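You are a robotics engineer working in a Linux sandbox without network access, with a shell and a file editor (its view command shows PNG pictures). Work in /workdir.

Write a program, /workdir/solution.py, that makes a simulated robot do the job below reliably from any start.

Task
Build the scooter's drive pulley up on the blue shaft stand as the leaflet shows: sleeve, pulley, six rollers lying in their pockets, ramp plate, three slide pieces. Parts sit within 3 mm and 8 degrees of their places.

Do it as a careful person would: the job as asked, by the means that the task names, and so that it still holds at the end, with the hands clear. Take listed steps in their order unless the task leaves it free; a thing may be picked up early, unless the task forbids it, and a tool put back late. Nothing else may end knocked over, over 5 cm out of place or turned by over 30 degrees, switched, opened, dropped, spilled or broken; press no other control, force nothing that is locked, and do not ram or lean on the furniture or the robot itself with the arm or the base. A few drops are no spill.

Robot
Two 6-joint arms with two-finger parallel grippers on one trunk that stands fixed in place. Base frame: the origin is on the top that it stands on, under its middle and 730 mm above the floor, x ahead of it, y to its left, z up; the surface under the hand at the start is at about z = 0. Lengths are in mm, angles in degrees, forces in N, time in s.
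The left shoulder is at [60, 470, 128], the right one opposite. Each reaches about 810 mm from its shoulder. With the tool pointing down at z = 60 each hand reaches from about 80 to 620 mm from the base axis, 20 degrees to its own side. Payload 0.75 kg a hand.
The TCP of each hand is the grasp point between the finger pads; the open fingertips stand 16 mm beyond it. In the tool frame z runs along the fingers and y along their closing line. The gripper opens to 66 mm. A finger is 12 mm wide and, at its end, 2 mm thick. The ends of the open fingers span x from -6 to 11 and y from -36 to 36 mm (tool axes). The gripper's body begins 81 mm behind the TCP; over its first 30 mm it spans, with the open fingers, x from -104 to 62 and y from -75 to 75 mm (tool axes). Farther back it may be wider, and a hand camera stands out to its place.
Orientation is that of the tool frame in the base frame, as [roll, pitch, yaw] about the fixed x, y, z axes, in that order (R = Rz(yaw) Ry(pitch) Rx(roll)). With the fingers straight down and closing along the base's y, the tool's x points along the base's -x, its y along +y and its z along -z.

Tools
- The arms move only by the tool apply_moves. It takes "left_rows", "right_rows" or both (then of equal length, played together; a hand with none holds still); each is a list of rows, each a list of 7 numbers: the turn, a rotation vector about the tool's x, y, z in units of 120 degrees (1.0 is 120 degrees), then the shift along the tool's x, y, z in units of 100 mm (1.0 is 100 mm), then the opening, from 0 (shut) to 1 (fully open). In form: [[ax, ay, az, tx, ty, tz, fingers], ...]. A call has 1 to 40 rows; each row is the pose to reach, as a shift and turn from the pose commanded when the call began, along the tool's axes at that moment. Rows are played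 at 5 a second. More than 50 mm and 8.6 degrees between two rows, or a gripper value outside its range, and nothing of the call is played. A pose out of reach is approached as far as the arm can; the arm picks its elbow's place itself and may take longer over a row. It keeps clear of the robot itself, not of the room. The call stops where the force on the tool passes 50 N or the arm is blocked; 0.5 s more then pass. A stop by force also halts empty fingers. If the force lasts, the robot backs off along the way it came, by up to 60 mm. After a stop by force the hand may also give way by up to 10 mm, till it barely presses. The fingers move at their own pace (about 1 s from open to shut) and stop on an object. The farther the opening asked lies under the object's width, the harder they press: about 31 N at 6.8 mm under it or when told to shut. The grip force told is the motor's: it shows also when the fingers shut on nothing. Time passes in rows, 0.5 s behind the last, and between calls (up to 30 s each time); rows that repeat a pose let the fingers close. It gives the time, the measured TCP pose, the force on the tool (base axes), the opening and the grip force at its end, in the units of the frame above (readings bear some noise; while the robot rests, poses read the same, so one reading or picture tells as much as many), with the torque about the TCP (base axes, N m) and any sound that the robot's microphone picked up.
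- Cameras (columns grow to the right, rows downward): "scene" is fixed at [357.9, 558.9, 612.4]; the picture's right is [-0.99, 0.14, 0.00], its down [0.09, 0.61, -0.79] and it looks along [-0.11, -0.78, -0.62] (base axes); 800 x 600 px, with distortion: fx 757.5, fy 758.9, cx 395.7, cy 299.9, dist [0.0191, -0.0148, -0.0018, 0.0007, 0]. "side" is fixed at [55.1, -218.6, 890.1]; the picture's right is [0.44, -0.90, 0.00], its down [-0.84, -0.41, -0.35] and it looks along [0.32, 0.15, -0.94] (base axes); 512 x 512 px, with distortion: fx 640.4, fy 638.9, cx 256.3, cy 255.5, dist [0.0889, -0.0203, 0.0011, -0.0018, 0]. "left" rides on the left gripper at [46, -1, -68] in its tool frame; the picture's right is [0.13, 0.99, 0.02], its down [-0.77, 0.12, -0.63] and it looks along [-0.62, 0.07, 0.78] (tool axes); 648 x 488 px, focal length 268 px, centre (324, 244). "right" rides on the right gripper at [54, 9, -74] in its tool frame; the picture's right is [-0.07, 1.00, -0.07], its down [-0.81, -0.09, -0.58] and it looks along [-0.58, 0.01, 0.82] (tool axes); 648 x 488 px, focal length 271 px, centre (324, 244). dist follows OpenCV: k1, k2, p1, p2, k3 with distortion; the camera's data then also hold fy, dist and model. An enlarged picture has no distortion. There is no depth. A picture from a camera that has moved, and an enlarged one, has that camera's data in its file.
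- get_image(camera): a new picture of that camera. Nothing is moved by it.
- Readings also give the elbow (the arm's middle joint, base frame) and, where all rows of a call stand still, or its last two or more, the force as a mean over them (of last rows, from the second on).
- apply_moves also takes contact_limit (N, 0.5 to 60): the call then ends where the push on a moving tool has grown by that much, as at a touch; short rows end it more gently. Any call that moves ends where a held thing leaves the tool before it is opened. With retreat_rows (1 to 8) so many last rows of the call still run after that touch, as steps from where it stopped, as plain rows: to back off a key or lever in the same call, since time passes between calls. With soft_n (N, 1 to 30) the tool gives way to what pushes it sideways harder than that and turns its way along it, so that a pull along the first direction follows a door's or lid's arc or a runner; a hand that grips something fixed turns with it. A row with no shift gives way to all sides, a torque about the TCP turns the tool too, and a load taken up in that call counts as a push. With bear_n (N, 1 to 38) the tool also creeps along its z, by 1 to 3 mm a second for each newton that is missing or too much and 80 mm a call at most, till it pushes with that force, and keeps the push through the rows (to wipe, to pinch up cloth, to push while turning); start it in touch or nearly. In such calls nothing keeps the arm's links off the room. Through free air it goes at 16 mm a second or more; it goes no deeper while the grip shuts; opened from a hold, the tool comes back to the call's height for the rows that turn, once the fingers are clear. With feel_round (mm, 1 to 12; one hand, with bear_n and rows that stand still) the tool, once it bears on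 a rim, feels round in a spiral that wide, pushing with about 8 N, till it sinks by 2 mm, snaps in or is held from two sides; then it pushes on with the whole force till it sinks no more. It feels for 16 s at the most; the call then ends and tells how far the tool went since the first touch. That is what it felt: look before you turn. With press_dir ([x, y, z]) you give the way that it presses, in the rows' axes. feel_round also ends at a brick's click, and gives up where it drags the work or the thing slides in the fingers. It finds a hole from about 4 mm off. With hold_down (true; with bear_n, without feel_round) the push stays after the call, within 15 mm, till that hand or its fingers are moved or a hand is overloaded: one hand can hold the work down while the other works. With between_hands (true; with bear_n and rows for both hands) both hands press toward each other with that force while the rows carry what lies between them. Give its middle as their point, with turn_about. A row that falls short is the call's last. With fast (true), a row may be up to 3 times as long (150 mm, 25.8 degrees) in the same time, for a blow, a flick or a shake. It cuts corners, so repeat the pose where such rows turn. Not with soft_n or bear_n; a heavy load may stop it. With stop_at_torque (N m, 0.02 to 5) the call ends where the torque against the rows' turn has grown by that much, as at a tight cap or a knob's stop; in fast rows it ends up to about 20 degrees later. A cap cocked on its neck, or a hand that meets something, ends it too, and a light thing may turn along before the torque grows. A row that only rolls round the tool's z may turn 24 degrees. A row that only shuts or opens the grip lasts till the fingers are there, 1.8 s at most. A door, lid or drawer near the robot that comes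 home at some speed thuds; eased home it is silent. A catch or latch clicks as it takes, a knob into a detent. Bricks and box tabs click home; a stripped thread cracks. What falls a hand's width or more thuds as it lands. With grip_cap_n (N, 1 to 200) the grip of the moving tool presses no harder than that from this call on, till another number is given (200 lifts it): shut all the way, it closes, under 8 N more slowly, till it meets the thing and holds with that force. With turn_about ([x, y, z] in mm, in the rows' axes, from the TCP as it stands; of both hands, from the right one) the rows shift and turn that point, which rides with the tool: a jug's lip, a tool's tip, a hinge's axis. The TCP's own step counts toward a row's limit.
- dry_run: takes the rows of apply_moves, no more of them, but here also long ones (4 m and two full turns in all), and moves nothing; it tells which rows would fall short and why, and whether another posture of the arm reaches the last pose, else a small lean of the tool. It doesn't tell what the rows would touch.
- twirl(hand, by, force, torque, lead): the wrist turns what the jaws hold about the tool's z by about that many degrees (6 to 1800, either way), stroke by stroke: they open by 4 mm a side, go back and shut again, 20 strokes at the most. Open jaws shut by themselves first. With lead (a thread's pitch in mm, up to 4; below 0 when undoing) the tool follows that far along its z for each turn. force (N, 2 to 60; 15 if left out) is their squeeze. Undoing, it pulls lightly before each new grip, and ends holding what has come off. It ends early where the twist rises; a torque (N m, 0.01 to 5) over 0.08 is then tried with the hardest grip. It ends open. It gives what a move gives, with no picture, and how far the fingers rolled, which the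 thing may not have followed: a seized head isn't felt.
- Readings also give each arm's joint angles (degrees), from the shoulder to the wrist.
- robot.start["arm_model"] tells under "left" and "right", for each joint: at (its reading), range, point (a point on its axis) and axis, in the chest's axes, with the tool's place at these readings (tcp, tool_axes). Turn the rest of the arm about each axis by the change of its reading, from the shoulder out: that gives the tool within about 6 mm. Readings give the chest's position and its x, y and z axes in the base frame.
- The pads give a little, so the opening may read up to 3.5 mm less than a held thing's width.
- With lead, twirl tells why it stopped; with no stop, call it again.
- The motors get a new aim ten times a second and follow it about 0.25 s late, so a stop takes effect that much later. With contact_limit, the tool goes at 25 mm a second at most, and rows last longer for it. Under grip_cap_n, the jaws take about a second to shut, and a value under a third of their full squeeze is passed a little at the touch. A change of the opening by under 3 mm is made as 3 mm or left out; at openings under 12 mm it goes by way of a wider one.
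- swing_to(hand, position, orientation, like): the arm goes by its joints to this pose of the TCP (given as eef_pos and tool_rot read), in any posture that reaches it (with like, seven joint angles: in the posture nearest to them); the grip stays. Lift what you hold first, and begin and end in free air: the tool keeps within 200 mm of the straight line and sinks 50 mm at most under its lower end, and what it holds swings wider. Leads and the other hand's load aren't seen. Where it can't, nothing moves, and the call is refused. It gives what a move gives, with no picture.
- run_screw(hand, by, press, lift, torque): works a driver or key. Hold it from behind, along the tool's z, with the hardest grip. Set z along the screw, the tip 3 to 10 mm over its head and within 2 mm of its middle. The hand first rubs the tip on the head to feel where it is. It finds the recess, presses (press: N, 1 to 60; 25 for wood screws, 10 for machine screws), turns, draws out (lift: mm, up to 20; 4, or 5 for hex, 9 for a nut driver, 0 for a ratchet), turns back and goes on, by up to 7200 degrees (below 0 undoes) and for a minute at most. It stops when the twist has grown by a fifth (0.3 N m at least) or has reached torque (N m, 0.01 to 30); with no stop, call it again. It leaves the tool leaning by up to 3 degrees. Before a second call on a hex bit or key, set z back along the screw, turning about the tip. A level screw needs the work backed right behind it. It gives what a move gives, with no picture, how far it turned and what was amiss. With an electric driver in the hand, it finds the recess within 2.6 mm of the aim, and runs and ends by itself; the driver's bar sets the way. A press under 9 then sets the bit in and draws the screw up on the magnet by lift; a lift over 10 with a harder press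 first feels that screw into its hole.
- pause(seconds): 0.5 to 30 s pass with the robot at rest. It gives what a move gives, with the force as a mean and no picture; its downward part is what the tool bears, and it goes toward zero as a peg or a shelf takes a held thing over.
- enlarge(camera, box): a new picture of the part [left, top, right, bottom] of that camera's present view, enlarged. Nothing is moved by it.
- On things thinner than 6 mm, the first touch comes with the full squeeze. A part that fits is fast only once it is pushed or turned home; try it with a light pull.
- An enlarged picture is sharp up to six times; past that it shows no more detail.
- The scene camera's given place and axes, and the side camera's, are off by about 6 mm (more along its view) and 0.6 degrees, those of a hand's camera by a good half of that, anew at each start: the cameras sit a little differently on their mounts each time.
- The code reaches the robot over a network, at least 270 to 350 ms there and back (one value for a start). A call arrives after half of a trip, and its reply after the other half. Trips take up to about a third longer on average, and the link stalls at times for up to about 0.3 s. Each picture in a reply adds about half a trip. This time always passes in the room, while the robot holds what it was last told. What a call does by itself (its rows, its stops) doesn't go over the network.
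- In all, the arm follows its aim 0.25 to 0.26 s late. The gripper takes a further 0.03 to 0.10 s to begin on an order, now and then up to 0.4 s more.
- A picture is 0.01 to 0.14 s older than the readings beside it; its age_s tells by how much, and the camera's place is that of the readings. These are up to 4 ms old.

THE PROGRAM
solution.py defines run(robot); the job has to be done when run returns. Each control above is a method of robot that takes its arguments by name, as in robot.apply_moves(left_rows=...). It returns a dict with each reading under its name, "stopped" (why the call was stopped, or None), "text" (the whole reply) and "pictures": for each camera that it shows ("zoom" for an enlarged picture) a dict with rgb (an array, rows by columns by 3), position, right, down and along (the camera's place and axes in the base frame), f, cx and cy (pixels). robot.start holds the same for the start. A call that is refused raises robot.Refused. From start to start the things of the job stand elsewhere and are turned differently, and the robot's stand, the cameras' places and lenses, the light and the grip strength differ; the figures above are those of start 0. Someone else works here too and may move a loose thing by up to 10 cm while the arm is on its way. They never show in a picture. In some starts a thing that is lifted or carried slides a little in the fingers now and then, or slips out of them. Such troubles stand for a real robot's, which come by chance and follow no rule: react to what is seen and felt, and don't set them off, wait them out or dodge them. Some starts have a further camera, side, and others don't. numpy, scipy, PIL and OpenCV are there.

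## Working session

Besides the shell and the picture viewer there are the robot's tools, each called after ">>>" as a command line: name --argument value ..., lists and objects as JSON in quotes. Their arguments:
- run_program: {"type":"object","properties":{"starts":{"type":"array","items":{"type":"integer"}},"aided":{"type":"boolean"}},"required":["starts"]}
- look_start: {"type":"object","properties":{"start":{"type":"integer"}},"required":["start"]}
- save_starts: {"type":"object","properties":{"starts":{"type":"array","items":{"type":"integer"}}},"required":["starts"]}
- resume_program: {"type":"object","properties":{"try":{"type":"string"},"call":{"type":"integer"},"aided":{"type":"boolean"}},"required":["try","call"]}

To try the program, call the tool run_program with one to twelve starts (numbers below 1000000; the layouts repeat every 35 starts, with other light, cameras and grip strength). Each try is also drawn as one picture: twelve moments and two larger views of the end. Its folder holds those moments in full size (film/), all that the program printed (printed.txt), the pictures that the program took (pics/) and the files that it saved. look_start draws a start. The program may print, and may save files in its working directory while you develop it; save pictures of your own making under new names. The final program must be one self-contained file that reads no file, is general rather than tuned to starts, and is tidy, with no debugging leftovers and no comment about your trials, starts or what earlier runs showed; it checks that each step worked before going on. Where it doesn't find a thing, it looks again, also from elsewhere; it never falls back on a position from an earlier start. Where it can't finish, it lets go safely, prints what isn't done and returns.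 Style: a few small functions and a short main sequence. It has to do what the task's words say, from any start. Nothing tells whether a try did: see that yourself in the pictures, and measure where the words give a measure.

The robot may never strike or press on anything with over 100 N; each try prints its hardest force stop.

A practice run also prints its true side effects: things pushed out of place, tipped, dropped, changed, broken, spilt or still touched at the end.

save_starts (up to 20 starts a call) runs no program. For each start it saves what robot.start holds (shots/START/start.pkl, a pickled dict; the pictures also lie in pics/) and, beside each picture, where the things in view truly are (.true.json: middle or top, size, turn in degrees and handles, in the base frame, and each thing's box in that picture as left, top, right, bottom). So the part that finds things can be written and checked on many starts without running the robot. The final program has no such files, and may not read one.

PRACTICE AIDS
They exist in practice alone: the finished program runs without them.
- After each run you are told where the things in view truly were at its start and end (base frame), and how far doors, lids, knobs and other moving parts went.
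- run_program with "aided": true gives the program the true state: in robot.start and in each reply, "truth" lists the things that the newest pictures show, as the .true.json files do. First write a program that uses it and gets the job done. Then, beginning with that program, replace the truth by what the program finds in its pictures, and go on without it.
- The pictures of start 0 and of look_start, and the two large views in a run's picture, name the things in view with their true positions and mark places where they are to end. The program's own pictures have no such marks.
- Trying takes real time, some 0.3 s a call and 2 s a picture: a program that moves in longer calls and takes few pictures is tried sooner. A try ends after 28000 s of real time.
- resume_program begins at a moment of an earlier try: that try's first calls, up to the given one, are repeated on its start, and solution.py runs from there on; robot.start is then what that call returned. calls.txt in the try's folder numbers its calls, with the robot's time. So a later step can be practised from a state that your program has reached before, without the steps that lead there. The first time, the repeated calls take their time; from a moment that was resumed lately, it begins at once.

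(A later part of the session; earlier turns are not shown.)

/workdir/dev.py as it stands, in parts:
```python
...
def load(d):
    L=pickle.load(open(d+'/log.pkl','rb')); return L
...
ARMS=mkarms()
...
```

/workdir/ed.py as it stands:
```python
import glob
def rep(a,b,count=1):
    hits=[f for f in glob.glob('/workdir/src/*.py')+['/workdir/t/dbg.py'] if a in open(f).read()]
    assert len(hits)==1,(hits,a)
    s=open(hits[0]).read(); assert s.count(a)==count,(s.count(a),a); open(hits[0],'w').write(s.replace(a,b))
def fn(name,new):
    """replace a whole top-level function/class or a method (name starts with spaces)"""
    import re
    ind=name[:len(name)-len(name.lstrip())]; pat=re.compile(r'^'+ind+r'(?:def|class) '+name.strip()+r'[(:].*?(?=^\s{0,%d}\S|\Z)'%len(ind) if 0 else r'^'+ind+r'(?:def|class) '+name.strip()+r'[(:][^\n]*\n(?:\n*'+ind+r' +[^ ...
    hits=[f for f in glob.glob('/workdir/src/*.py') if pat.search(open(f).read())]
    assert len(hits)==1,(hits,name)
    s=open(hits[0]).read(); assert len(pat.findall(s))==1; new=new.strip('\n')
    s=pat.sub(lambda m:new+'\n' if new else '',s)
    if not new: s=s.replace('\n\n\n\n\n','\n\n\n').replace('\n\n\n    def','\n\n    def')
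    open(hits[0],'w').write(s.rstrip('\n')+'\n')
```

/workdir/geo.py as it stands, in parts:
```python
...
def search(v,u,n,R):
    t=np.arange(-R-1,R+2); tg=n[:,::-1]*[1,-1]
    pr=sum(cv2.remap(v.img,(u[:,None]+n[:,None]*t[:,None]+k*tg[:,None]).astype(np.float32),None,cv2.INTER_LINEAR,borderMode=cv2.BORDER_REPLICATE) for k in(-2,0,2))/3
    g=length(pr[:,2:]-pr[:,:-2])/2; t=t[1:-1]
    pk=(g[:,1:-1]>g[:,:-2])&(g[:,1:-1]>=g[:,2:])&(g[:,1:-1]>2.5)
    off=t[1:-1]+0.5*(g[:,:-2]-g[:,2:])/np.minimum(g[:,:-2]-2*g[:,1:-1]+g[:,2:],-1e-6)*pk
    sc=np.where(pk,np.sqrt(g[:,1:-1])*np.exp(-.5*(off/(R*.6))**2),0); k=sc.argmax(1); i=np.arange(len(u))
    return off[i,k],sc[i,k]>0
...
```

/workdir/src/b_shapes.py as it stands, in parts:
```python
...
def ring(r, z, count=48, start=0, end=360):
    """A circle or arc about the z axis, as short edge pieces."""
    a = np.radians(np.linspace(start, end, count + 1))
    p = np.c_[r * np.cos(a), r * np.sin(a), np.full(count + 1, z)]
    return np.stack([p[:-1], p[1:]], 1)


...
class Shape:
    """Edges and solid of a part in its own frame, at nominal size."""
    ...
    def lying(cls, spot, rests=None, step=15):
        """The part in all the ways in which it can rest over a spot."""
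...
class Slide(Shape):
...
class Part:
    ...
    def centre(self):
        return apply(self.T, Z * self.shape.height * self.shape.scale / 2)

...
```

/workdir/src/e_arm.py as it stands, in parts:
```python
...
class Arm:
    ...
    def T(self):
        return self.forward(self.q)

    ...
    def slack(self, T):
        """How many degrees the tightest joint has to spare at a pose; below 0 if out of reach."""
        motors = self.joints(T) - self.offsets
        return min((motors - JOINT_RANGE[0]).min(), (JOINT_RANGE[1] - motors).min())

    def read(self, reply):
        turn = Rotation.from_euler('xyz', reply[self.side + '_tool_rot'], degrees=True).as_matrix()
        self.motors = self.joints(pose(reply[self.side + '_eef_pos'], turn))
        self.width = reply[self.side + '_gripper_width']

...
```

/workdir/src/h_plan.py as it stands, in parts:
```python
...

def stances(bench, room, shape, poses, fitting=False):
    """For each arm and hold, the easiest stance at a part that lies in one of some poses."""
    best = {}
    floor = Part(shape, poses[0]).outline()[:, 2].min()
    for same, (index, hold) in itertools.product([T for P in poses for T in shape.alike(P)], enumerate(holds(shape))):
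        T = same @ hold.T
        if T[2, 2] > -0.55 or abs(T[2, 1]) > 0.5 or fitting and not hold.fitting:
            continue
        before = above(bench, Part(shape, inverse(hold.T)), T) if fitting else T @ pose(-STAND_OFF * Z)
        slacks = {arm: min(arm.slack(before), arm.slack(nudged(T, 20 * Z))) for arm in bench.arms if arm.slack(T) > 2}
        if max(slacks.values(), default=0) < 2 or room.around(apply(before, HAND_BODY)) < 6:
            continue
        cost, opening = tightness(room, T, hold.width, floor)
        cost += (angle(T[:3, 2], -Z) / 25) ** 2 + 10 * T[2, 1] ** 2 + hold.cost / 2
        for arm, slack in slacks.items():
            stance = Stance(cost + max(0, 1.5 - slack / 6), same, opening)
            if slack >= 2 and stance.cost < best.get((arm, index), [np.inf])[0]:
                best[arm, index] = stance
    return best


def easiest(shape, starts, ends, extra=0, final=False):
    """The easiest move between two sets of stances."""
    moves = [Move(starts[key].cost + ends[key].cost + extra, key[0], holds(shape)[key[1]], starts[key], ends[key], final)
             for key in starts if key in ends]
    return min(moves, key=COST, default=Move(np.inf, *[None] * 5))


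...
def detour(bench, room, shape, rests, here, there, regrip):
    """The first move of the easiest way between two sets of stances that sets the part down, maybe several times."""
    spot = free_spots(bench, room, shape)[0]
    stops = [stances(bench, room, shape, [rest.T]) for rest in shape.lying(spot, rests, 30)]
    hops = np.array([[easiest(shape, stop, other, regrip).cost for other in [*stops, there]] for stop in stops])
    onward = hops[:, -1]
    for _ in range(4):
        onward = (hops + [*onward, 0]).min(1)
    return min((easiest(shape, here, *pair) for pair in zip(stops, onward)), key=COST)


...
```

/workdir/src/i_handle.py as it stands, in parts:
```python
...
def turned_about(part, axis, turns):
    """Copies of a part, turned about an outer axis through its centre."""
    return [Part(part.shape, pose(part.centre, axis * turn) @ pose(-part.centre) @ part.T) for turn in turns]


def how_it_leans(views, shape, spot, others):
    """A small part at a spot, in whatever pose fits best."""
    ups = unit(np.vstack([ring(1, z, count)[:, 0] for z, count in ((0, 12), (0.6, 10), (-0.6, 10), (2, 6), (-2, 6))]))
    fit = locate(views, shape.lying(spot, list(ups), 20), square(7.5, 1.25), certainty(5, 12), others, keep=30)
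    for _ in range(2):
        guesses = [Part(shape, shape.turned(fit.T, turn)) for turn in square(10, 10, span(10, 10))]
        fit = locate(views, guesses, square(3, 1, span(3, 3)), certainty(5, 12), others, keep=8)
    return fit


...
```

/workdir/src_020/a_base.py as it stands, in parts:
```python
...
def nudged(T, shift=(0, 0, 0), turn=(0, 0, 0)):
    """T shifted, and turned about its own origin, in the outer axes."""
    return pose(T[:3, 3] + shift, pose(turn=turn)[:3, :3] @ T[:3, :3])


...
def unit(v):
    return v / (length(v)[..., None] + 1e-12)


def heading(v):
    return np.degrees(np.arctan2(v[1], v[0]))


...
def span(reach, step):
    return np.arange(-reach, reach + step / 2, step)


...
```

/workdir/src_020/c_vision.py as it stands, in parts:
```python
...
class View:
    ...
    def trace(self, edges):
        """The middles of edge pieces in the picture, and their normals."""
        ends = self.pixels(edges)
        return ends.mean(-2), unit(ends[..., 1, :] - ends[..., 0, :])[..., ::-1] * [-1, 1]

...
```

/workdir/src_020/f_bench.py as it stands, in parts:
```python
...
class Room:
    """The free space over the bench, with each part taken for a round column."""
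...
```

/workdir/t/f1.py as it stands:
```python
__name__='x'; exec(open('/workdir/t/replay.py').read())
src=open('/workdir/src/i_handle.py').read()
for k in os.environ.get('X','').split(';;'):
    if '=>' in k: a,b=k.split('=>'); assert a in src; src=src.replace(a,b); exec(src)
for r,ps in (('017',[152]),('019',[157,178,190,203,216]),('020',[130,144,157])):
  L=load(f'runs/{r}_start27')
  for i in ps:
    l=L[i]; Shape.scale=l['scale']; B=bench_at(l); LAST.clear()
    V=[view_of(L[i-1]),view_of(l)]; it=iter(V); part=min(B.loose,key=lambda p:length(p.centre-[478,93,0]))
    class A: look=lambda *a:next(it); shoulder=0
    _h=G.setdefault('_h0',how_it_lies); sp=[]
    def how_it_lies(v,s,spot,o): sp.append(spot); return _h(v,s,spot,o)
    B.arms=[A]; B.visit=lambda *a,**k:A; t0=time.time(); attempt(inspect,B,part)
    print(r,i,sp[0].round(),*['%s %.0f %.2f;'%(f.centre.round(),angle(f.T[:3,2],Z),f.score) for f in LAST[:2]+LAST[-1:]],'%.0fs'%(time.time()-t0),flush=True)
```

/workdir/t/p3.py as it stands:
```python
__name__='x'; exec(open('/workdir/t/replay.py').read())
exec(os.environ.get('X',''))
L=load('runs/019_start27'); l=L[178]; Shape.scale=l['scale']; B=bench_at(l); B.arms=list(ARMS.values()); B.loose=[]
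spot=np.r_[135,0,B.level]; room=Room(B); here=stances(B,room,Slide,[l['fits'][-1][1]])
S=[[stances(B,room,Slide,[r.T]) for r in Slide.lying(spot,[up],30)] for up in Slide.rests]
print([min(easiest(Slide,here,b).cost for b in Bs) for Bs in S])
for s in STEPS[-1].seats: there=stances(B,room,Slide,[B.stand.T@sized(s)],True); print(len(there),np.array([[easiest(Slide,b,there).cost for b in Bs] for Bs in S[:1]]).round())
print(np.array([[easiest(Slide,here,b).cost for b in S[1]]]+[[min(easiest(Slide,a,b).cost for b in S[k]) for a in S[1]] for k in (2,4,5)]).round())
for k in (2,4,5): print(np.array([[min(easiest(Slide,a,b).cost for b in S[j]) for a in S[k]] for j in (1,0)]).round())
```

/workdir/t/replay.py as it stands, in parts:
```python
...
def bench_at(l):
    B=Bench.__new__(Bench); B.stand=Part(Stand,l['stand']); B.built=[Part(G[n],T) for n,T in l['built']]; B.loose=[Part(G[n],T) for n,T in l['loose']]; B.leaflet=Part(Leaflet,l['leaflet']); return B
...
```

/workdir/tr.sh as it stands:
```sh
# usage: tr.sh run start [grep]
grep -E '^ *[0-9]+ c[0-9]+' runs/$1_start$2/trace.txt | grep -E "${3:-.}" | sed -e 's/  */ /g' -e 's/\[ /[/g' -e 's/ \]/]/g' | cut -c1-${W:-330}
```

```bash
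cd /workdir && python3 -c "
from ed import *
rep('else range(0, 360, 5 if shape is Slide else 10)','else range(0, 360, 10)')"; cat > t/p4.py <<'E'
__name__='x'; exec(open('/workdir/t/replay.py').read())
import re
L=load('runs/020_start27'); m=re.search(r'solve_calibration .*?\] [0-9.]+ \[(.*?)\] \[(.*?)\]',open('runs/020_start27/trace.txt').read())
for A,o in zip(ARMS.values(),m.groups()): A.offsets=np.array(o.split(),float)
for i in (160,163,166,169,174,177):
    l=L[i]; Shape.scale=l['scale']; B=bench_at(l); B.arms=list(ARMS.values()); P=B.loose[0]; P.T=l['fits'][-1][1]; room=Room(B,P)
    S=[stances(B,room,Slide,[r.T]) for r in Slide.lying(np.r_[135,0,B.level],[Z if i>160 else -X],30)]; o=[]
    for y in span(40,10):
        B.loose=turned_about(P,Z,[y]); here=stances(B,Room(B),Slide,[B.loose[0].T]); o.append(min(easiest(Slide,here,b).cost for b in S))
    print(i,P.centre.round(),'%.0f'%B.level,P.T[2,:3].round(2),'%.0f'%heading(P.T[:3,2]),np.array(o).round(1))
E
python3 t/p4.py; W=200 sh tr.sh 020 27 survey | tail -1
```

```text
160 [137. -34.  -0.] -3 [ 0.01 -0.01 -1.  ] 157 [ inf  inf 10.2  9.3  9.3  9.3  9.3  9.3  inf]
163 [136. -26.  -5.] -3 [-1.   -0.02 -0.04] 119 [inf inf inf inf inf inf inf inf inf]
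166 [133. -33.  -6.] -3 [-1.   -0.    0.02] 1 [6.4 6.8 inf inf inf inf inf inf inf]
169 [135. -34.  -6.] -3 [-1.    0.    0.01] 1 [6.5 6.5 inf inf inf inf inf inf inf]
174 [135. -32.  -6.] -2 [-1.    0.    0.02] 1 [6.4 7.1 inf inf inf inf inf inf inf]
177 [136. -30.  -5.] -2 [-1.    0.02  0.02] -59 [inf inf 7.4 6.4 6.4 6.4 6.4 7.3 inf]
1887 c495 p155 survey Sli [476. 90. 6.] 0.59 spot [135. -30. -2.6] (46s)
```

```bash
cd /workdir && cat > /tmp/e.py <<'E'
from ed import *
rep("def stances(bench, room, shape, poses, fitting=False):","def stances(bench, room, shape, poses, fitting=False, least_slack=2):")
rep("""        slacks = {arm: min(arm.slack(before), arm.slack(nudged(T, 20 * Z))) for arm in bench.arms if arm.slack(T) > 2}
        if max(slacks.values(), default=0) < 2 or room""","""        slacks = {arm: min(arm.slack(before), arm.slack(nudged(T, 20 * Z)))
                  for arm in bench.arms if arm.slack(T) > least_slack}
        if max(slacks.values(), default=0) < least_slack or room""")
rep("if slack >= 2 and","if slack >= least_slack and")
rep("shape, [rest.T]) for rest","shape, [rest.T], least_slack=4) for rest")
rep("""    ups = unit(np.vstack([ring(1, z, count)[:, 0] for z, count in ((0, 12), (0.6, 10), (-0.6, 10), (2, 6), (-2, 6))]))
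""","""    ups = np.vstack([ring(np.sin(a), np.cos(a), round(16 * np.sin(a)))[:, 0] for a in np.arange(1, 8) * np.pi / 8])
""")
E
python3 -c "exec(open('/tmp/e.py').read())"; export OMP_NUM_THREADS=1 OPENBLAS_NUM_THREADS=1; sed -i 's/\[r.T\])/[r.T],least_slack=4)/' t/p3.py; (python3 t/p3.py | tail -10;  python3 t/p2.py 020:27:157 020:27:166  020:33:112 020:33:128) > /tmp/a1 & python3 t/f1.py; wait; cat /tmp/a1
```

```text
017 152 [476.  93.  -3.] [479.  94.   4.] 86 0.34; [477.  92.   5.] 142 0.76; [477.  92.   5.] 142 0.77; 22s
019 157 [477.  93.  -4.] [480.  94.  -7.] 89 0.48; [477.  93.  -1.] 128 0.57; [478.  93.   3.] 140 0.70; 21s
019 178 [477.  94.  -7.] [480.  93.  -7.] 92 0.44; [478.  93.  -0.] 137 0.61; [478.  93.   3.] 141 0.69; 23s
019 190 [477.  93.  -6.] [480.  94.  -7.] 87 0.43; [478.  93.  -0.] 136 0.62; [478.  93.   3.] 143 0.72; 24s
019 203 [482.  96.  -5.] [478.  93.  -1.] 78 0.35; [478.  93.   2.] 144 0.58; [479.  93.   2.] 142 0.73; 22s
019 216 [483.  96.  -5.] [481.  95.  -1.] 179 0.36; [477.  94.   3.] 139 0.50; [479.  93.   2.] 141 0.74; 23s
020 130 [479.  94.  -5.] [479.  93.  -6.] 83 0.47; [477.  93.  -1.] 133 0.59; [478.  93.   3.] 141 0.75; 24s
020 144 [475.  95.  -5.] [480.  93.  -2.] 82 0.32; [477.  94.   4.] 142 0.68; [478.  93.   3.] 142 0.73; 24s
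020 157 [474.  93.  -5.] [481.  96.  -2.] 82 0.35; [477.  93.   3.] 140 0.57; [478.  93.   3.] 141 0.76; 26s
[[ 5.  5.  5.  5.  5.  5.  5. inf  5.  5.  5. inf]
 [inf inf inf inf  9. inf inf inf inf inf inf inf]
 [inf 13. inf inf inf inf inf inf inf inf inf inf]
 [inf inf inf inf inf inf inf 13. inf inf inf inf]]
[[inf inf inf inf  9. 12. inf inf inf inf inf inf]
 [inf inf inf inf inf inf inf inf inf inf  7.  9.]]
[[inf inf inf inf inf inf inf 13. inf inf inf inf]
 [inf  6.  6. inf inf inf inf inf inf inf inf inf]]
[[inf 13. inf inf inf inf inf inf inf inf inf inf]
 [inf inf inf inf inf inf inf  6.  6. inf inf inf]]
020:27:157 up in part [ 0.03  0.64 -0.77] leaflet 2.3559083311331412
8 left final=False cost 36.6=3.6+0.9 w 14 open 26 lean 30,10 [ 0.  0. -1.] 5s
23 right final=False cost 32.2=7.2+4.4 w 19 open 31 lean 50,40 [-1.  0.  0.] 5s
44 left final=False cost 16.6=0.0+0.5 w 19 open 31 lean 0,0 [-1.  0.  0.] 5s
51 right final=True cost 8.0=4.7+3.4 w 19 open 31 lean 50,40 [0. 0. 1.] 0s
020:27:166 up in part [-1.   -0.    0.02] leaflet 313.87083679830016
42 left final=False cost 12.3=0.1+0.2 w 19 open 31 lean 9,10 [-1.  0.  0.] 5s
51 right final=True cost 8.0=4.7+3.4 w 19 open 31 lean 50,40 [0. 0. 1.] 1s
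020:33:112 up in part [ 1.    0.03 -0.03] leaflet 116.80376947713516
129 left final=True cost 10.3=0.3+10.0 w 14 open 26 lean 2,0 [ 0. -1.  0.] 2s
020:33:128 up in part [ 1.   -0.   -0.06] leaflet 117.84035807488601
128 left final=True cost 10.7=0.7+10.0 w 14 open 26 lean 4,0 [0. 1. 0.] 2s
```

```bash
cd /workdir && ls && wc -l src/*.py && cat mk.sh && cat t/p2.py && cat t/p1.py
```

```text
common.py
dev.py
ed.py
exp_arm.py
explib.py
geo.py
kin.py
mk.sh
mont.py
pics
plot.py
runs
shots
solution.py
src
src_015
src_017
src_019
src_020
start0
sum.sh
t
tr.sh
v
   94 src/a_base.py
  288 src/b_shapes.py
  159 src/c_vision.py
   69 src/d_find.py
  152 src/e_arm.py
  106 src/f_bench.py
  129 src/g_calib.py
  100 src/h_plan.py
  229 src/i_handle.py
  176 src/j_job.py
 1502 total
cd /workdir; cat src/[a-y]_*.py $1 > solution.py; python3 -c "import ast;ast.parse(open('solution.py').read())"; wc -l solution.py; date
__name__='x'; exec(open('/workdir/t/replay.py').read())
exec(os.environ.get('X',''))
for a in sys.argv[1:]:
    r,s,i=a.split(':'); L=load(f'runs/{r}_start{s}'); l=L[int(i)]; Shape.scale=l['scale']; holds.cache_clear(); B=bench_at(l); B.arms=list(ARMS.values()); B.spots=[np.array([135,0,B.level])]
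    n,T,_=l['fits'][-1]; part=min(B.loose,key=lambda p:length(p.centre-T[:3,3])); part.T=T; step=[s for s in STEPS if s.shape is part.shape][0]
    print(a,'up in part',T[2,:3],'leaflet',Room(B).from_leaflet(part.outline()))
    seats=[sized(x) for x in step.seats if not any(np.allclose(sized(x),p.T) for p in B.built)]
    for regrip in (4,6,8,12,20):
        t0=time.time(); here=stances(B,Room(B),part.shape,[part.T]); m=attempt(plan,B,part,seats,regrip)
        if not m: print(len(here),'no plan',*[(a.side[0],round(holds(Slide)[k].width),holds(Slide)[k].T[:3,2].round(1),(s.T@holds(Slide)[k].T)[:3,2].round(1),round(s.cost)) for (a,k),s in here.items()][:12],sep='\n'); break
        print(len(here),f'{m.arm.side} final={m.final} cost {m.cost:.1f}={m.start.cost:.1f}+{m.end.cost:.1f} w {m.hold.width:.0f} open {m.start.opening:.0f} lean {angle((m.start.T@m.hold.T)[:3,2],-Z):.0f},{angle((m.end.T@m.hold.T)[:3,2],-Z):.0f}',m.end.T[2,:3],'%.0fs'%(time.time()-t0))
        if m.final: break
        part.T=m.end.T
exec(open("/workdir/dev.py").read())
SH={'drive':Pulley,'gold':Plate,'red r':Roller,'steel':Sleeve,'black':Slide}
def bench_of(i):
    class R: start=common.start(i)
    B=Bench(R); tr=common.truth(i); get=lambda n:[t for t in tr if n in t['name']]
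    Shape.scale=get('board')[0]['size'][0]/500; holds.cache_clear()
    foot=lambda t:np.r_[t['centre'][:2],t['foot_top_z'][0]]
    B.stand=Part(Stand,pose(foot(get('stand')[0]))); t=get('leaflet')[0]; B.leaflet=Part(Leaflet,pose(foot(t),Z*(t['yaw']+90))@pose(X*-96.5))
    for n,sh in SH.items():
        for t in get(n): B.loose+=turned_about(sh.lying(foot(t),[sh.rests[4 if sh is Slide and t['tilt']>30 else 0]])[0],Z,[t['yaw']+90*(sh is Roller)])
    B.spots=grid([125],[0],[B.level]); return B
if __name__=='__main__':
  for i in map(int,sys.argv[1:]):
    B=bench_of(i); out=[]; t0=time.time()
    for step in STEPS:
        seats=[sized(s) for s in step.seats]
        while seats:
            part=next_part(B,step.shape); ss=[seats[0]@pose(turn=Z*y) for y in range(0,60,15)] if step.shape is Pulley else seats; o=step.shape.__name__[:3]
            for rg in (4,6,8,12):
                try: m=plan(B,part,[s@pose(step.release) for s in ss],rg)
                except Trouble: o+=' FAIL'; m=None; break
                o+=f' {m.arm.side[0].upper()}{m.start.cost:.1f}+{m.end.cost:.1f}'; part.T=m.end.T
                if m.final: break
            B.loose.remove(part); k=int(np.argmin([part.misfit(B.stand.T@s)[0] for s in seats])); B.built.append(Part(step.shape,seats.pop(k))); out.append(o)
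            if step.shape is Pulley and m: B.stand.T=m.end.T@inverse(B.built[-1].T)
    print(i,f'{time.time()-t0:.0f}s',' | '.join(out),flush=True)
```

```bash
cd /workdir && cat src/a_base.py src/b_shapes.py
```

```text
"""Builds the scooter's drive pulley on the blue shaft stand.

The parts are found by fitting edge models to the hand cameras' pictures. The same fits
calibrate the soft arms, tell how a part sits in the fingers, and check each step.
Lengths are in mm, angles in degrees; poses are 4x4 matrices in the base frame.
"""
import collections
import contextlib
import copy
import functools
import itertools
import operator

import cv2
import numpy as np
from scipy.optimize import least_squares
from scipy.spatial.distance import cdist
from scipy.spatial.transform import Rotation

X, Y, Z = np.eye(3)
TIP = np.array([2.3, 0, 16.8])    # the middle between the fingertips, in the tool frame
OPEN = 66                         # the fingers' full opening
BOARD = 8                         # how far the board's top is over the table
IN_PLACE = np.zeros((1, 3))       # a search without shifts
STAND_OFF = 48                    # from how far back a hand looks at what it is about to take


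class Trouble(Exception):
    """A step did not work out."""


class Jam(Trouble):
    """A part does not go into its seat."""


# ---------------------------------------------------------------- poses

def pose(at=(0, 0, 0), turn=(0, 0, 0)):
    """The pose at a point, turned by a rotation vector or a rotation matrix."""
    T = np.eye(4)
    T[:3, :3] = turn if np.ndim(turn) == 2 else cv2.Rodrigues(np.radians(np.array(turn, float)))[0]
    T[:3, 3] = at
    return T


def inverse(T):
    return pose(-T[:3, :3].T @ T[:3, 3], T[:3, :3].T)


def apply(T, points):
    return np.asarray(points) @ T[:3, :3].T + T[:3, 3]


def nudged(T, shift=(0, 0, 0), turn=(0, 0, 0)):
    """T shifted, and turned about its own origin, in the outer axes."""
    return pose(T[:3, 3] + shift, pose(turn=turn)[:3, :3] @ T[:3, :3])


def gap(A, B):
    """The shift and turn (six numbers) that nudge A onto B."""
    return np.r_[B[:3, 3] - A[:3, 3], Rotation.from_matrix(B[:3, :3] @ A[:3, :3].T).as_rotvec(degrees=True)]


def length(v):
    return np.linalg.norm(v, axis=-1)


def unit(v):
    return v / (length(v)[..., None] + 1e-12)


def heading(v):
    return np.degrees(np.arctan2(v[1], v[0]))


def angle(a, b):
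    return np.degrees(np.arccos(np.clip(unit(a) @ unit(b), -1, 1)))


def swing(a, b):
    """The shortest turn from direction a to direction b."""
    return unit(np.cross(a, b) + 1e-9 * X) * angle(a, b)


def grid(*axes):
    return np.array(list(itertools.product(*axes)), float)


def span(reach, step):
    return np.arange(-reach, reach + step / 2, step)


def square(reach, step, heights=(0,)):
    return grid(span(reach, step), span(reach, step), heights)


# ---------------------------------------------------------------- shapes of the parts

def ring(r, z, count=48, start=0, end=360):
    """A circle or arc about the z axis, as short edge pieces."""
    a = np.radians(np.linspace(start, end, count + 1))
    p = np.c_[r * np.cos(a), r * np.sin(a), np.full(count + 1, z)]
    return np.stack([p[:-1], p[1:]], 1)


def line(*corners, count=4):
    """Straight edges from corner to corner, as short edge pieces."""
    p = np.array([np.linspace(a, b, count + 2) for a, b in zip(corners, corners[1:])])
    p = (p[:, 1:] + p[:, :-1]) / 2
    return np.stack([p[:, :-1], p[:, 1:]], 2).reshape(-1, 2, 3)


def mirrored(*edges):
    return np.vstack([*edges, np.vstack(edges) * [1, -1, 1]])


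def around(count, first, *edges):
    return np.vstack([apply(pose(turn=Z * (first + 360 * k / count)), np.vstack(edges)) for k in range(count)])


def sector(p, count=1, first=0):
    """Radius, distance from the nearest of some evenly spread spokes, and height of points."""
    r, pitch = np.hypot(p[..., 0], p[..., 1]), 2 * np.pi / count
    a = (np.arctan2(p[..., 1], p[..., 0]) - np.radians(first) + pitch / 2) % pitch - pitch / 2
    return r, abs(r * np.sin(a)), p[..., 2]


class Shape:
    """Edges and solid of a part in its own frame, at nominal size."""
    scale = 1.0        # all parts share one size factor, which the calibration measures
    small = False      # its size in a picture says little about its distance
    top = ring(0, 0, 0)  # the edges by which it helps to locate the assembly
    cylinders = ()     # radius, bottom and top of round walls, whose outlines depend on the view
    period = 0         # the part looks the same after this turn about z; 0 if round
    two_ended = False  # it also looks the same upside down
    rests = (Z,)       # what points up when it lies on the bench, the usual way first
    colour = None      # points inside it, a tint that it has at least, and the share of the points that show that
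    grips = ()         # closing axis, width, middle, and how far past it the fingertips may go; the best first

    def tint(red, green, blue):
        """A mix of the colours that is higher on the part than on wood."""
        return -np.log(np.maximum(red - 0.7 * blue, 0) + 8)

    @classmethod
    def turned(cls, T, turn):
        """A pose turned about the part's centre, in the part's axes."""
        centre = Z * cls.height * cls.scale / 2
        return T @ pose(centre, turn) @ pose(-centre)

    @classmethod
    def alike(cls, T):
        """The poses in which the part looks as it does at T."""
        ends = [T, cls.turned(T, X * 180)][:1 + cls.two_ended]
        return [end @ pose(turn=Z * yaw) for end in ends for yaw in range(0, 360, cls.period or 15)]

    @classmethod
    def lying(cls, spot, rests=None, step=15):
        """The part in all the ways in which it can rest over a spot."""
        parts = []
        for up in rests or cls.rests:
            turn = (cls.period or 1) if abs(up[2]) == 1 else 180 if cls.two_ended else 360
            for yaw in np.arange(0, turn, step):
                T = pose(turn=Z * yaw) @ pose(turn=swing(up, Z)) @ pose(-Z * cls.height * cls.scale / 2)
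                parts.append(Part(cls, nudged(T, spot - Z * Part(cls, T).outline()[:, 2].min())))
        return parts


class Stand(Shape):
    radius, height = 62, 64
    edges = np.vstack([ring(62, 0.5), ring(61, 9.7, 72), ring(7, 61.5, 24), ring(4.5, 64, 24)])
    cylinders = [(7, 30, 61)]

    def solid(p):
        r, _, z = sector(p)
        return (z > 0) & ((r < 61.8) & (z < 9) | (r < 6.9) & (z < np.minimum(64, 68.4 - r)))

    def tint(red, green, blue):
        return np.log((blue + 8) / (np.maximum(red, green) + 8))


class Sleeve(Shape):
    radius, height, small, two_ended, rests = 12, 36, True, True, (Z, X)
    edges = np.vstack([ring(r, 18 + end * z, 28) for r, z in ((12, 17), (11, 18), (8.3, 18), (7.3, 17))
                       for end in (1, -1)])
    rim = np.vstack([ring(12, 34.85, 24), ring(7.5, 35.2, 24)])
    cylinders = [(12, 1, 35)]
    grips = [(Y, 24, 26 * Z, [6]), (Z, 36, 18 * Z, [6])]

    def solid(p):
        r, _, z = sector(p)
        return (abs(z - 18) < np.minimum(17.9, 19.1 - abs(r - 9.65))) & (r > 7.35) & (r < 11.9)


class SleevedStand(Stand):
    edges = np.vstack([Stand.edges, Sleeve.edges + 12 * Z])
    cylinders = [(7, 48, 61), (12, 13, 47)]

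    def solid(p):
        return Stand.solid(p) | Sleeve.solid(p - 12 * Z)


class Pulley(Shape):
    radius, height, period = 57.5, 44, 120
    rim = np.vstack([ring(52.8, 42.4, 72), ring(50.25, 42.15, 72)])
    edges = np.vstack([rim, ring(57.25, 12.15), ring(12.2, 34.8, 24), ring(17.7, 34.5, 24),
                       around(3, 0, mirrored(line([42, 1.8, 26], [42, 1.8, 44], [50, 1.8, 44], count=6))),
                       around(6, 30, mirrored(line([20, 9.8, 22.7], [46, 9.8, 22.7])))])
    cylinders = [(53, 12.3, 42.7)]
    grips = [(Y, 37.2, 28 * Z, [8])]

    def solid(p):
        (r, off_pocket, z), off_rib = sector(p, 6, 30), sector(p, 3)[1]
        top = np.select([r < 12.35, r < 18.6, r > 57.5, r > 53, r > 50, (off_rib < 1.8) & (r > 42), off_pocket > 9],
                        [-1, 34.2, -1, 12, 42, 43.7, 21.7], np.interp(r, [33.5, 50], [13, 24.3]))
        return (z < top) & (z > np.interp(r, [18, 57.5], [0, 10]))


class Roller(Shape):
    radius, height, small, two_ended, rests = 9.75, 15, True, True, (X, Z)
    edges = np.vstack([ring(r, 7.5 + end * z, count) for r, z, count in ((9.3, 7.05, 36), (6.35, 7.7, 16), (3.2, 7.7, 12))
                       for end in (1, -1)])
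    cylinders = [(9.8, 0.5, 14.5)]
    colour = np.vstack([ring(8, z, 12)[:, 0] for z in (1, 7, 13)]), 0.4, 0.55
    grips = [(Z, 15, 7.5 * Z, [3.5]), (Y, 19.5, 7.5 * Z, [5, 1.5])]

    def solid(p):
        r, _, z = sector(p)
        return (r < 9.3) & (abs(z - 7.5) < 7.05)

    def tint(red, green, blue):
        return np.log((red + 8) / (green + 8))


def notched(z, count):
    """The ramp plate's outline at a height."""
    notch = line([47.9, 7.5, z], [36.6, 7.5, z], [36.6, -7.5, z], [47.9, -7.5, z], count=6)
    return around(3, 0, ring(48.5, z, count, 9, 111), notch)


class Plate(Shape):
    radius, height, period = 48.5, 13, 120
    edges = np.vstack([notched(0, 20), notched(3, 20), ring(7.35, 13, 20), ring(14, 13, 20), ring(15, 3, 20)])
    rim = np.vstack([ring(48.5, 2), ring(7.35, 13, 16), ring(14.5, 12.5, 16)])
    top = np.vstack([notched(3, 12), ring(14, 13, 16)])
    cylinders = [(15, 3, 12)]
    grips = [(axis, 30, 8.5 * Z, [4, 2.5]) for axis in ring(1, 0, 4, 0, 60)[:, 0]]

    def solid(p):
        r, off_notch, z = sector(p, 3)
        return (z > 0) & (r > 7.35) & (r < 48.5) & (z < np.where(r < 15, 12.3, 3)) & ((r < 36.6) | (off_notch > 7.5))


class UncheckedPlate(Plate):
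    """A ramp plate whose notches may not be in line with the ribs."""
    top = np.vstack([ring(48.5, 3, 36), ring(14, 13, 16)])


def slotted_block(back, front, half, slot, bottom, top):
    """The edges of a slide piece's head or leg."""
    outline = [(back, 0), (back, half), (front, half), (front, slot), (0, slot), (0, 0)]
    ends = [[(*a, z), (*b, z)] for a, b in zip(outline, outline[1:]) for z in (bottom, top)]
    ends += [[(*corner, bottom), (*corner, top)] for corner in outline[1:-1]]
    return mirrored(*[line(a, b, count=int(length(b - a) / 1.3)) for a, b in np.array(ends)])


class Slide(Shape):
    radius, height, small, period = 12.5, 23, True, 360
    rests = (Z, -Z, -X, unit(8 * X + Z), unit(8 * Y + Z), unit(Z - 8 * Y))
    edges = np.vstack([slotted_block(-7.3, 7.3, 9.75, 2.75, 13.15, 22.8),
                       slotted_block(-3.9, 7.15, 6.45, 2.9, 0.45, 13.15)])
    top = mirrored(line([-7.3, 9.9, 22.8], [7.3, 9.9, 22.8], count=8))
    colour = mirrored(grid([-5, 0, 5], [4.7, 8], [15, 21]), grid([-2, 5], [4.7], [2, 5, 8, 11])), -3.75, 0.85
    grips = [(Y, 20, 18.5 * Z - 1.5 * X, [4, 2.5, 0]), (X, 15, 18 * Z, [4.5, 1]), (Z, 23, 11.5 * Z + X, [3])]

    def solid(p):
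        x, y, z = p[..., 0], abs(p[..., 1]), p[..., 2]
        block = np.where(z > 13.2, (abs(x) < 7.25) & (y < 9.7), (x > -3.85) & (x < 7.1) & (y < 6.4))
        return block & ((x < -0.05) | (y > 2.95)) & (z > 0.5) & (z < 22.75)

    def contour(edges, eye):
        """Its rounded edges as they show against the background, and a few of the inner ones, which barely show."""
        rays = edges.mean(1)[:, None] + unit(eye - edges.mean(1))[:, None] * span(24, 1.5)[:, None]
        aside = unit(np.cross(edges[:, 1] - edges[:, 0], eye - edges[:, 0]))[:, None]
        out = Slide.solid(rays - aside).any(1).astype(int) - Slide.solid(rays + aside).any(1)
        edges = edges + out[:, None, None] * aside * (0.65 - 0.42 * abs(aside).sum(2, keepdims=True))
        return edges[(out != 0) | (np.arange(len(edges)) % 4 == 0)]


class Leaflet(Shape):
    """The leaning front of the leaflet's tent, from the middle of its lower edge."""
    scale, radius, height = 1.0, 2, 265
    edges = mirrored(line([0, 0, 0], [0, 210, 0], [135, 210, 265], count=25))

    def solid(p):
        return np.zeros(p.shape[:-1], bool)

    def distance(p):
        return np.max([p @ [-0.891, 0, 0.454], abs(p[..., 1]) - 210, p[..., 2] - 265], 0)


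@functools.cache
def finger(width, margin=0):
    """Points on one finger in the tool frame, with a margin on all sides but the pad's."""
    return np.array([[x, width / 2 + y, TIP[2] - rise + margin * (rise == 0)]
                     for rise in (*range(0, 58, 3), 75)
                     for x in np.linspace(-2.6 - 0.36 * rise - margin, 7.2 + 0.33 * rise + margin, 4)
                     for y in (0.1 * rise, 2.3 + 0.44 * rise + margin)])


class Fingers(Leaflet):
    """The outline of the fully open fingers, in the tool frame."""
    edges = mirrored(line([13.7, 49, -15.2], [7.2, 35.1, 16.8], count=24),
                     line([7.2, 32.85, 16.8], [-2.6, 32.85, 16.8], [-14.15, 36.1, -15.2], count=16))


def hidden(points, eye, parts, reach=75):
    """Which points are hidden from an eye by parts within some reach of them."""
    rays = points[:, None] + unit(eye - points)[:, None] * np.r_[0.7:6:0.5, 6:reach:1.2][:, None]
    return np.any([part.contains(rays).any(1) for part in parts], 0)


def thinned(edges, eye):
    """The edge pieces less those that crowd on one spot as seen from an eye."""
    spots = unit(edges.mean(1) - eye) * length(eye)
    return edges[~np.tril(cdist(spots, spots) < 0.6, -1).any(1)]


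def laden(shape, riders):
    """A shape with parts that ride on it, posed in its frame. They hide some of its edges and add their top ones."""
    class Laden(shape):
        edges = np.vstack([shape.edges] + [apply(p.T, p.shape.top * Shape.scale) / Shape.scale for p in riders])

        def solid(p):
            return np.any([shape.solid(p)] + [rider.contains(p * Shape.scale) for rider in riders], 0)

    return Laden


class Part:
    """A shape at a pose."""

    def __init__(self, shape, T):
        self.shape, self.T = shape, T

    @property
    def centre(self):
        return apply(self.T, Z * self.shape.height * self.shape.scale / 2)

    def outline(self):
        return apply(self.T, np.vstack([np.zeros(3), self.shape.edges.mean(1)]) * self.shape.scale)

    def surroundings(self, margin):
        return (self.outline()[:, None] + margin * np.vstack([np.eye(3), -np.eye(3)])).reshape(-1, 3)

    def misfit(self, T):
        """How far, in mm and degrees, the part is from lying at a pose."""
        tilt = angle(self.T[:3, 2], T[:3, 2])
        if self.shape.period:
            tilt = min(length(gap(self.T, same)[3:]) for same in self.shape.alike(T))
        return length(self.centre - Part(self.shape, T).centre), min(tilt, 180 - tilt) if self.shape.two_ended else tilt

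    def brought_to(self, T):
        """A fitted pose, less the spin that a round part's fit leaves open."""
        return T if self.shape.period else nudged(self.T, gap(self.T, T)[:3], swing(self.T[:3, 2], T[:3, 2]))

    def contains(self, points):
        return self.shape.solid(apply(inverse(self.T), points) / self.shape.scale)

    def edges_seen_from(self, eye, others=()):
        """The edge pieces, in the part's frame, that neither the part itself nor others hide."""
        own = apply(inverse(self.T), eye) / self.shape.scale
        edges = [self.shape.edges]
        for r, bottom, top in self.shape.cylinders:
            spread = np.degrees(np.arccos(r / max(r, length(own[:2]))))
            for turn in (heading(own) - spread, heading(own) + spread):
                edges.append(around(1, turn, line([r, 0, bottom], [r, 0, top], count=10)))
        edges = np.vstack(edges) * self.shape.scale
        middles = apply(self.T, edges.mean(1))
        edges = edges[~hidden(middles, eye, [self], min(75, 3 * self.shape.radius)) & ~hidden(middles, eye, others)]
        if self.shape is Slide:
            edges = Slide.contour(edges / Shape.scale, own) * Shape.scale
        return thinned(edges, own * Shape.scale) if self.shape.small else edges
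```

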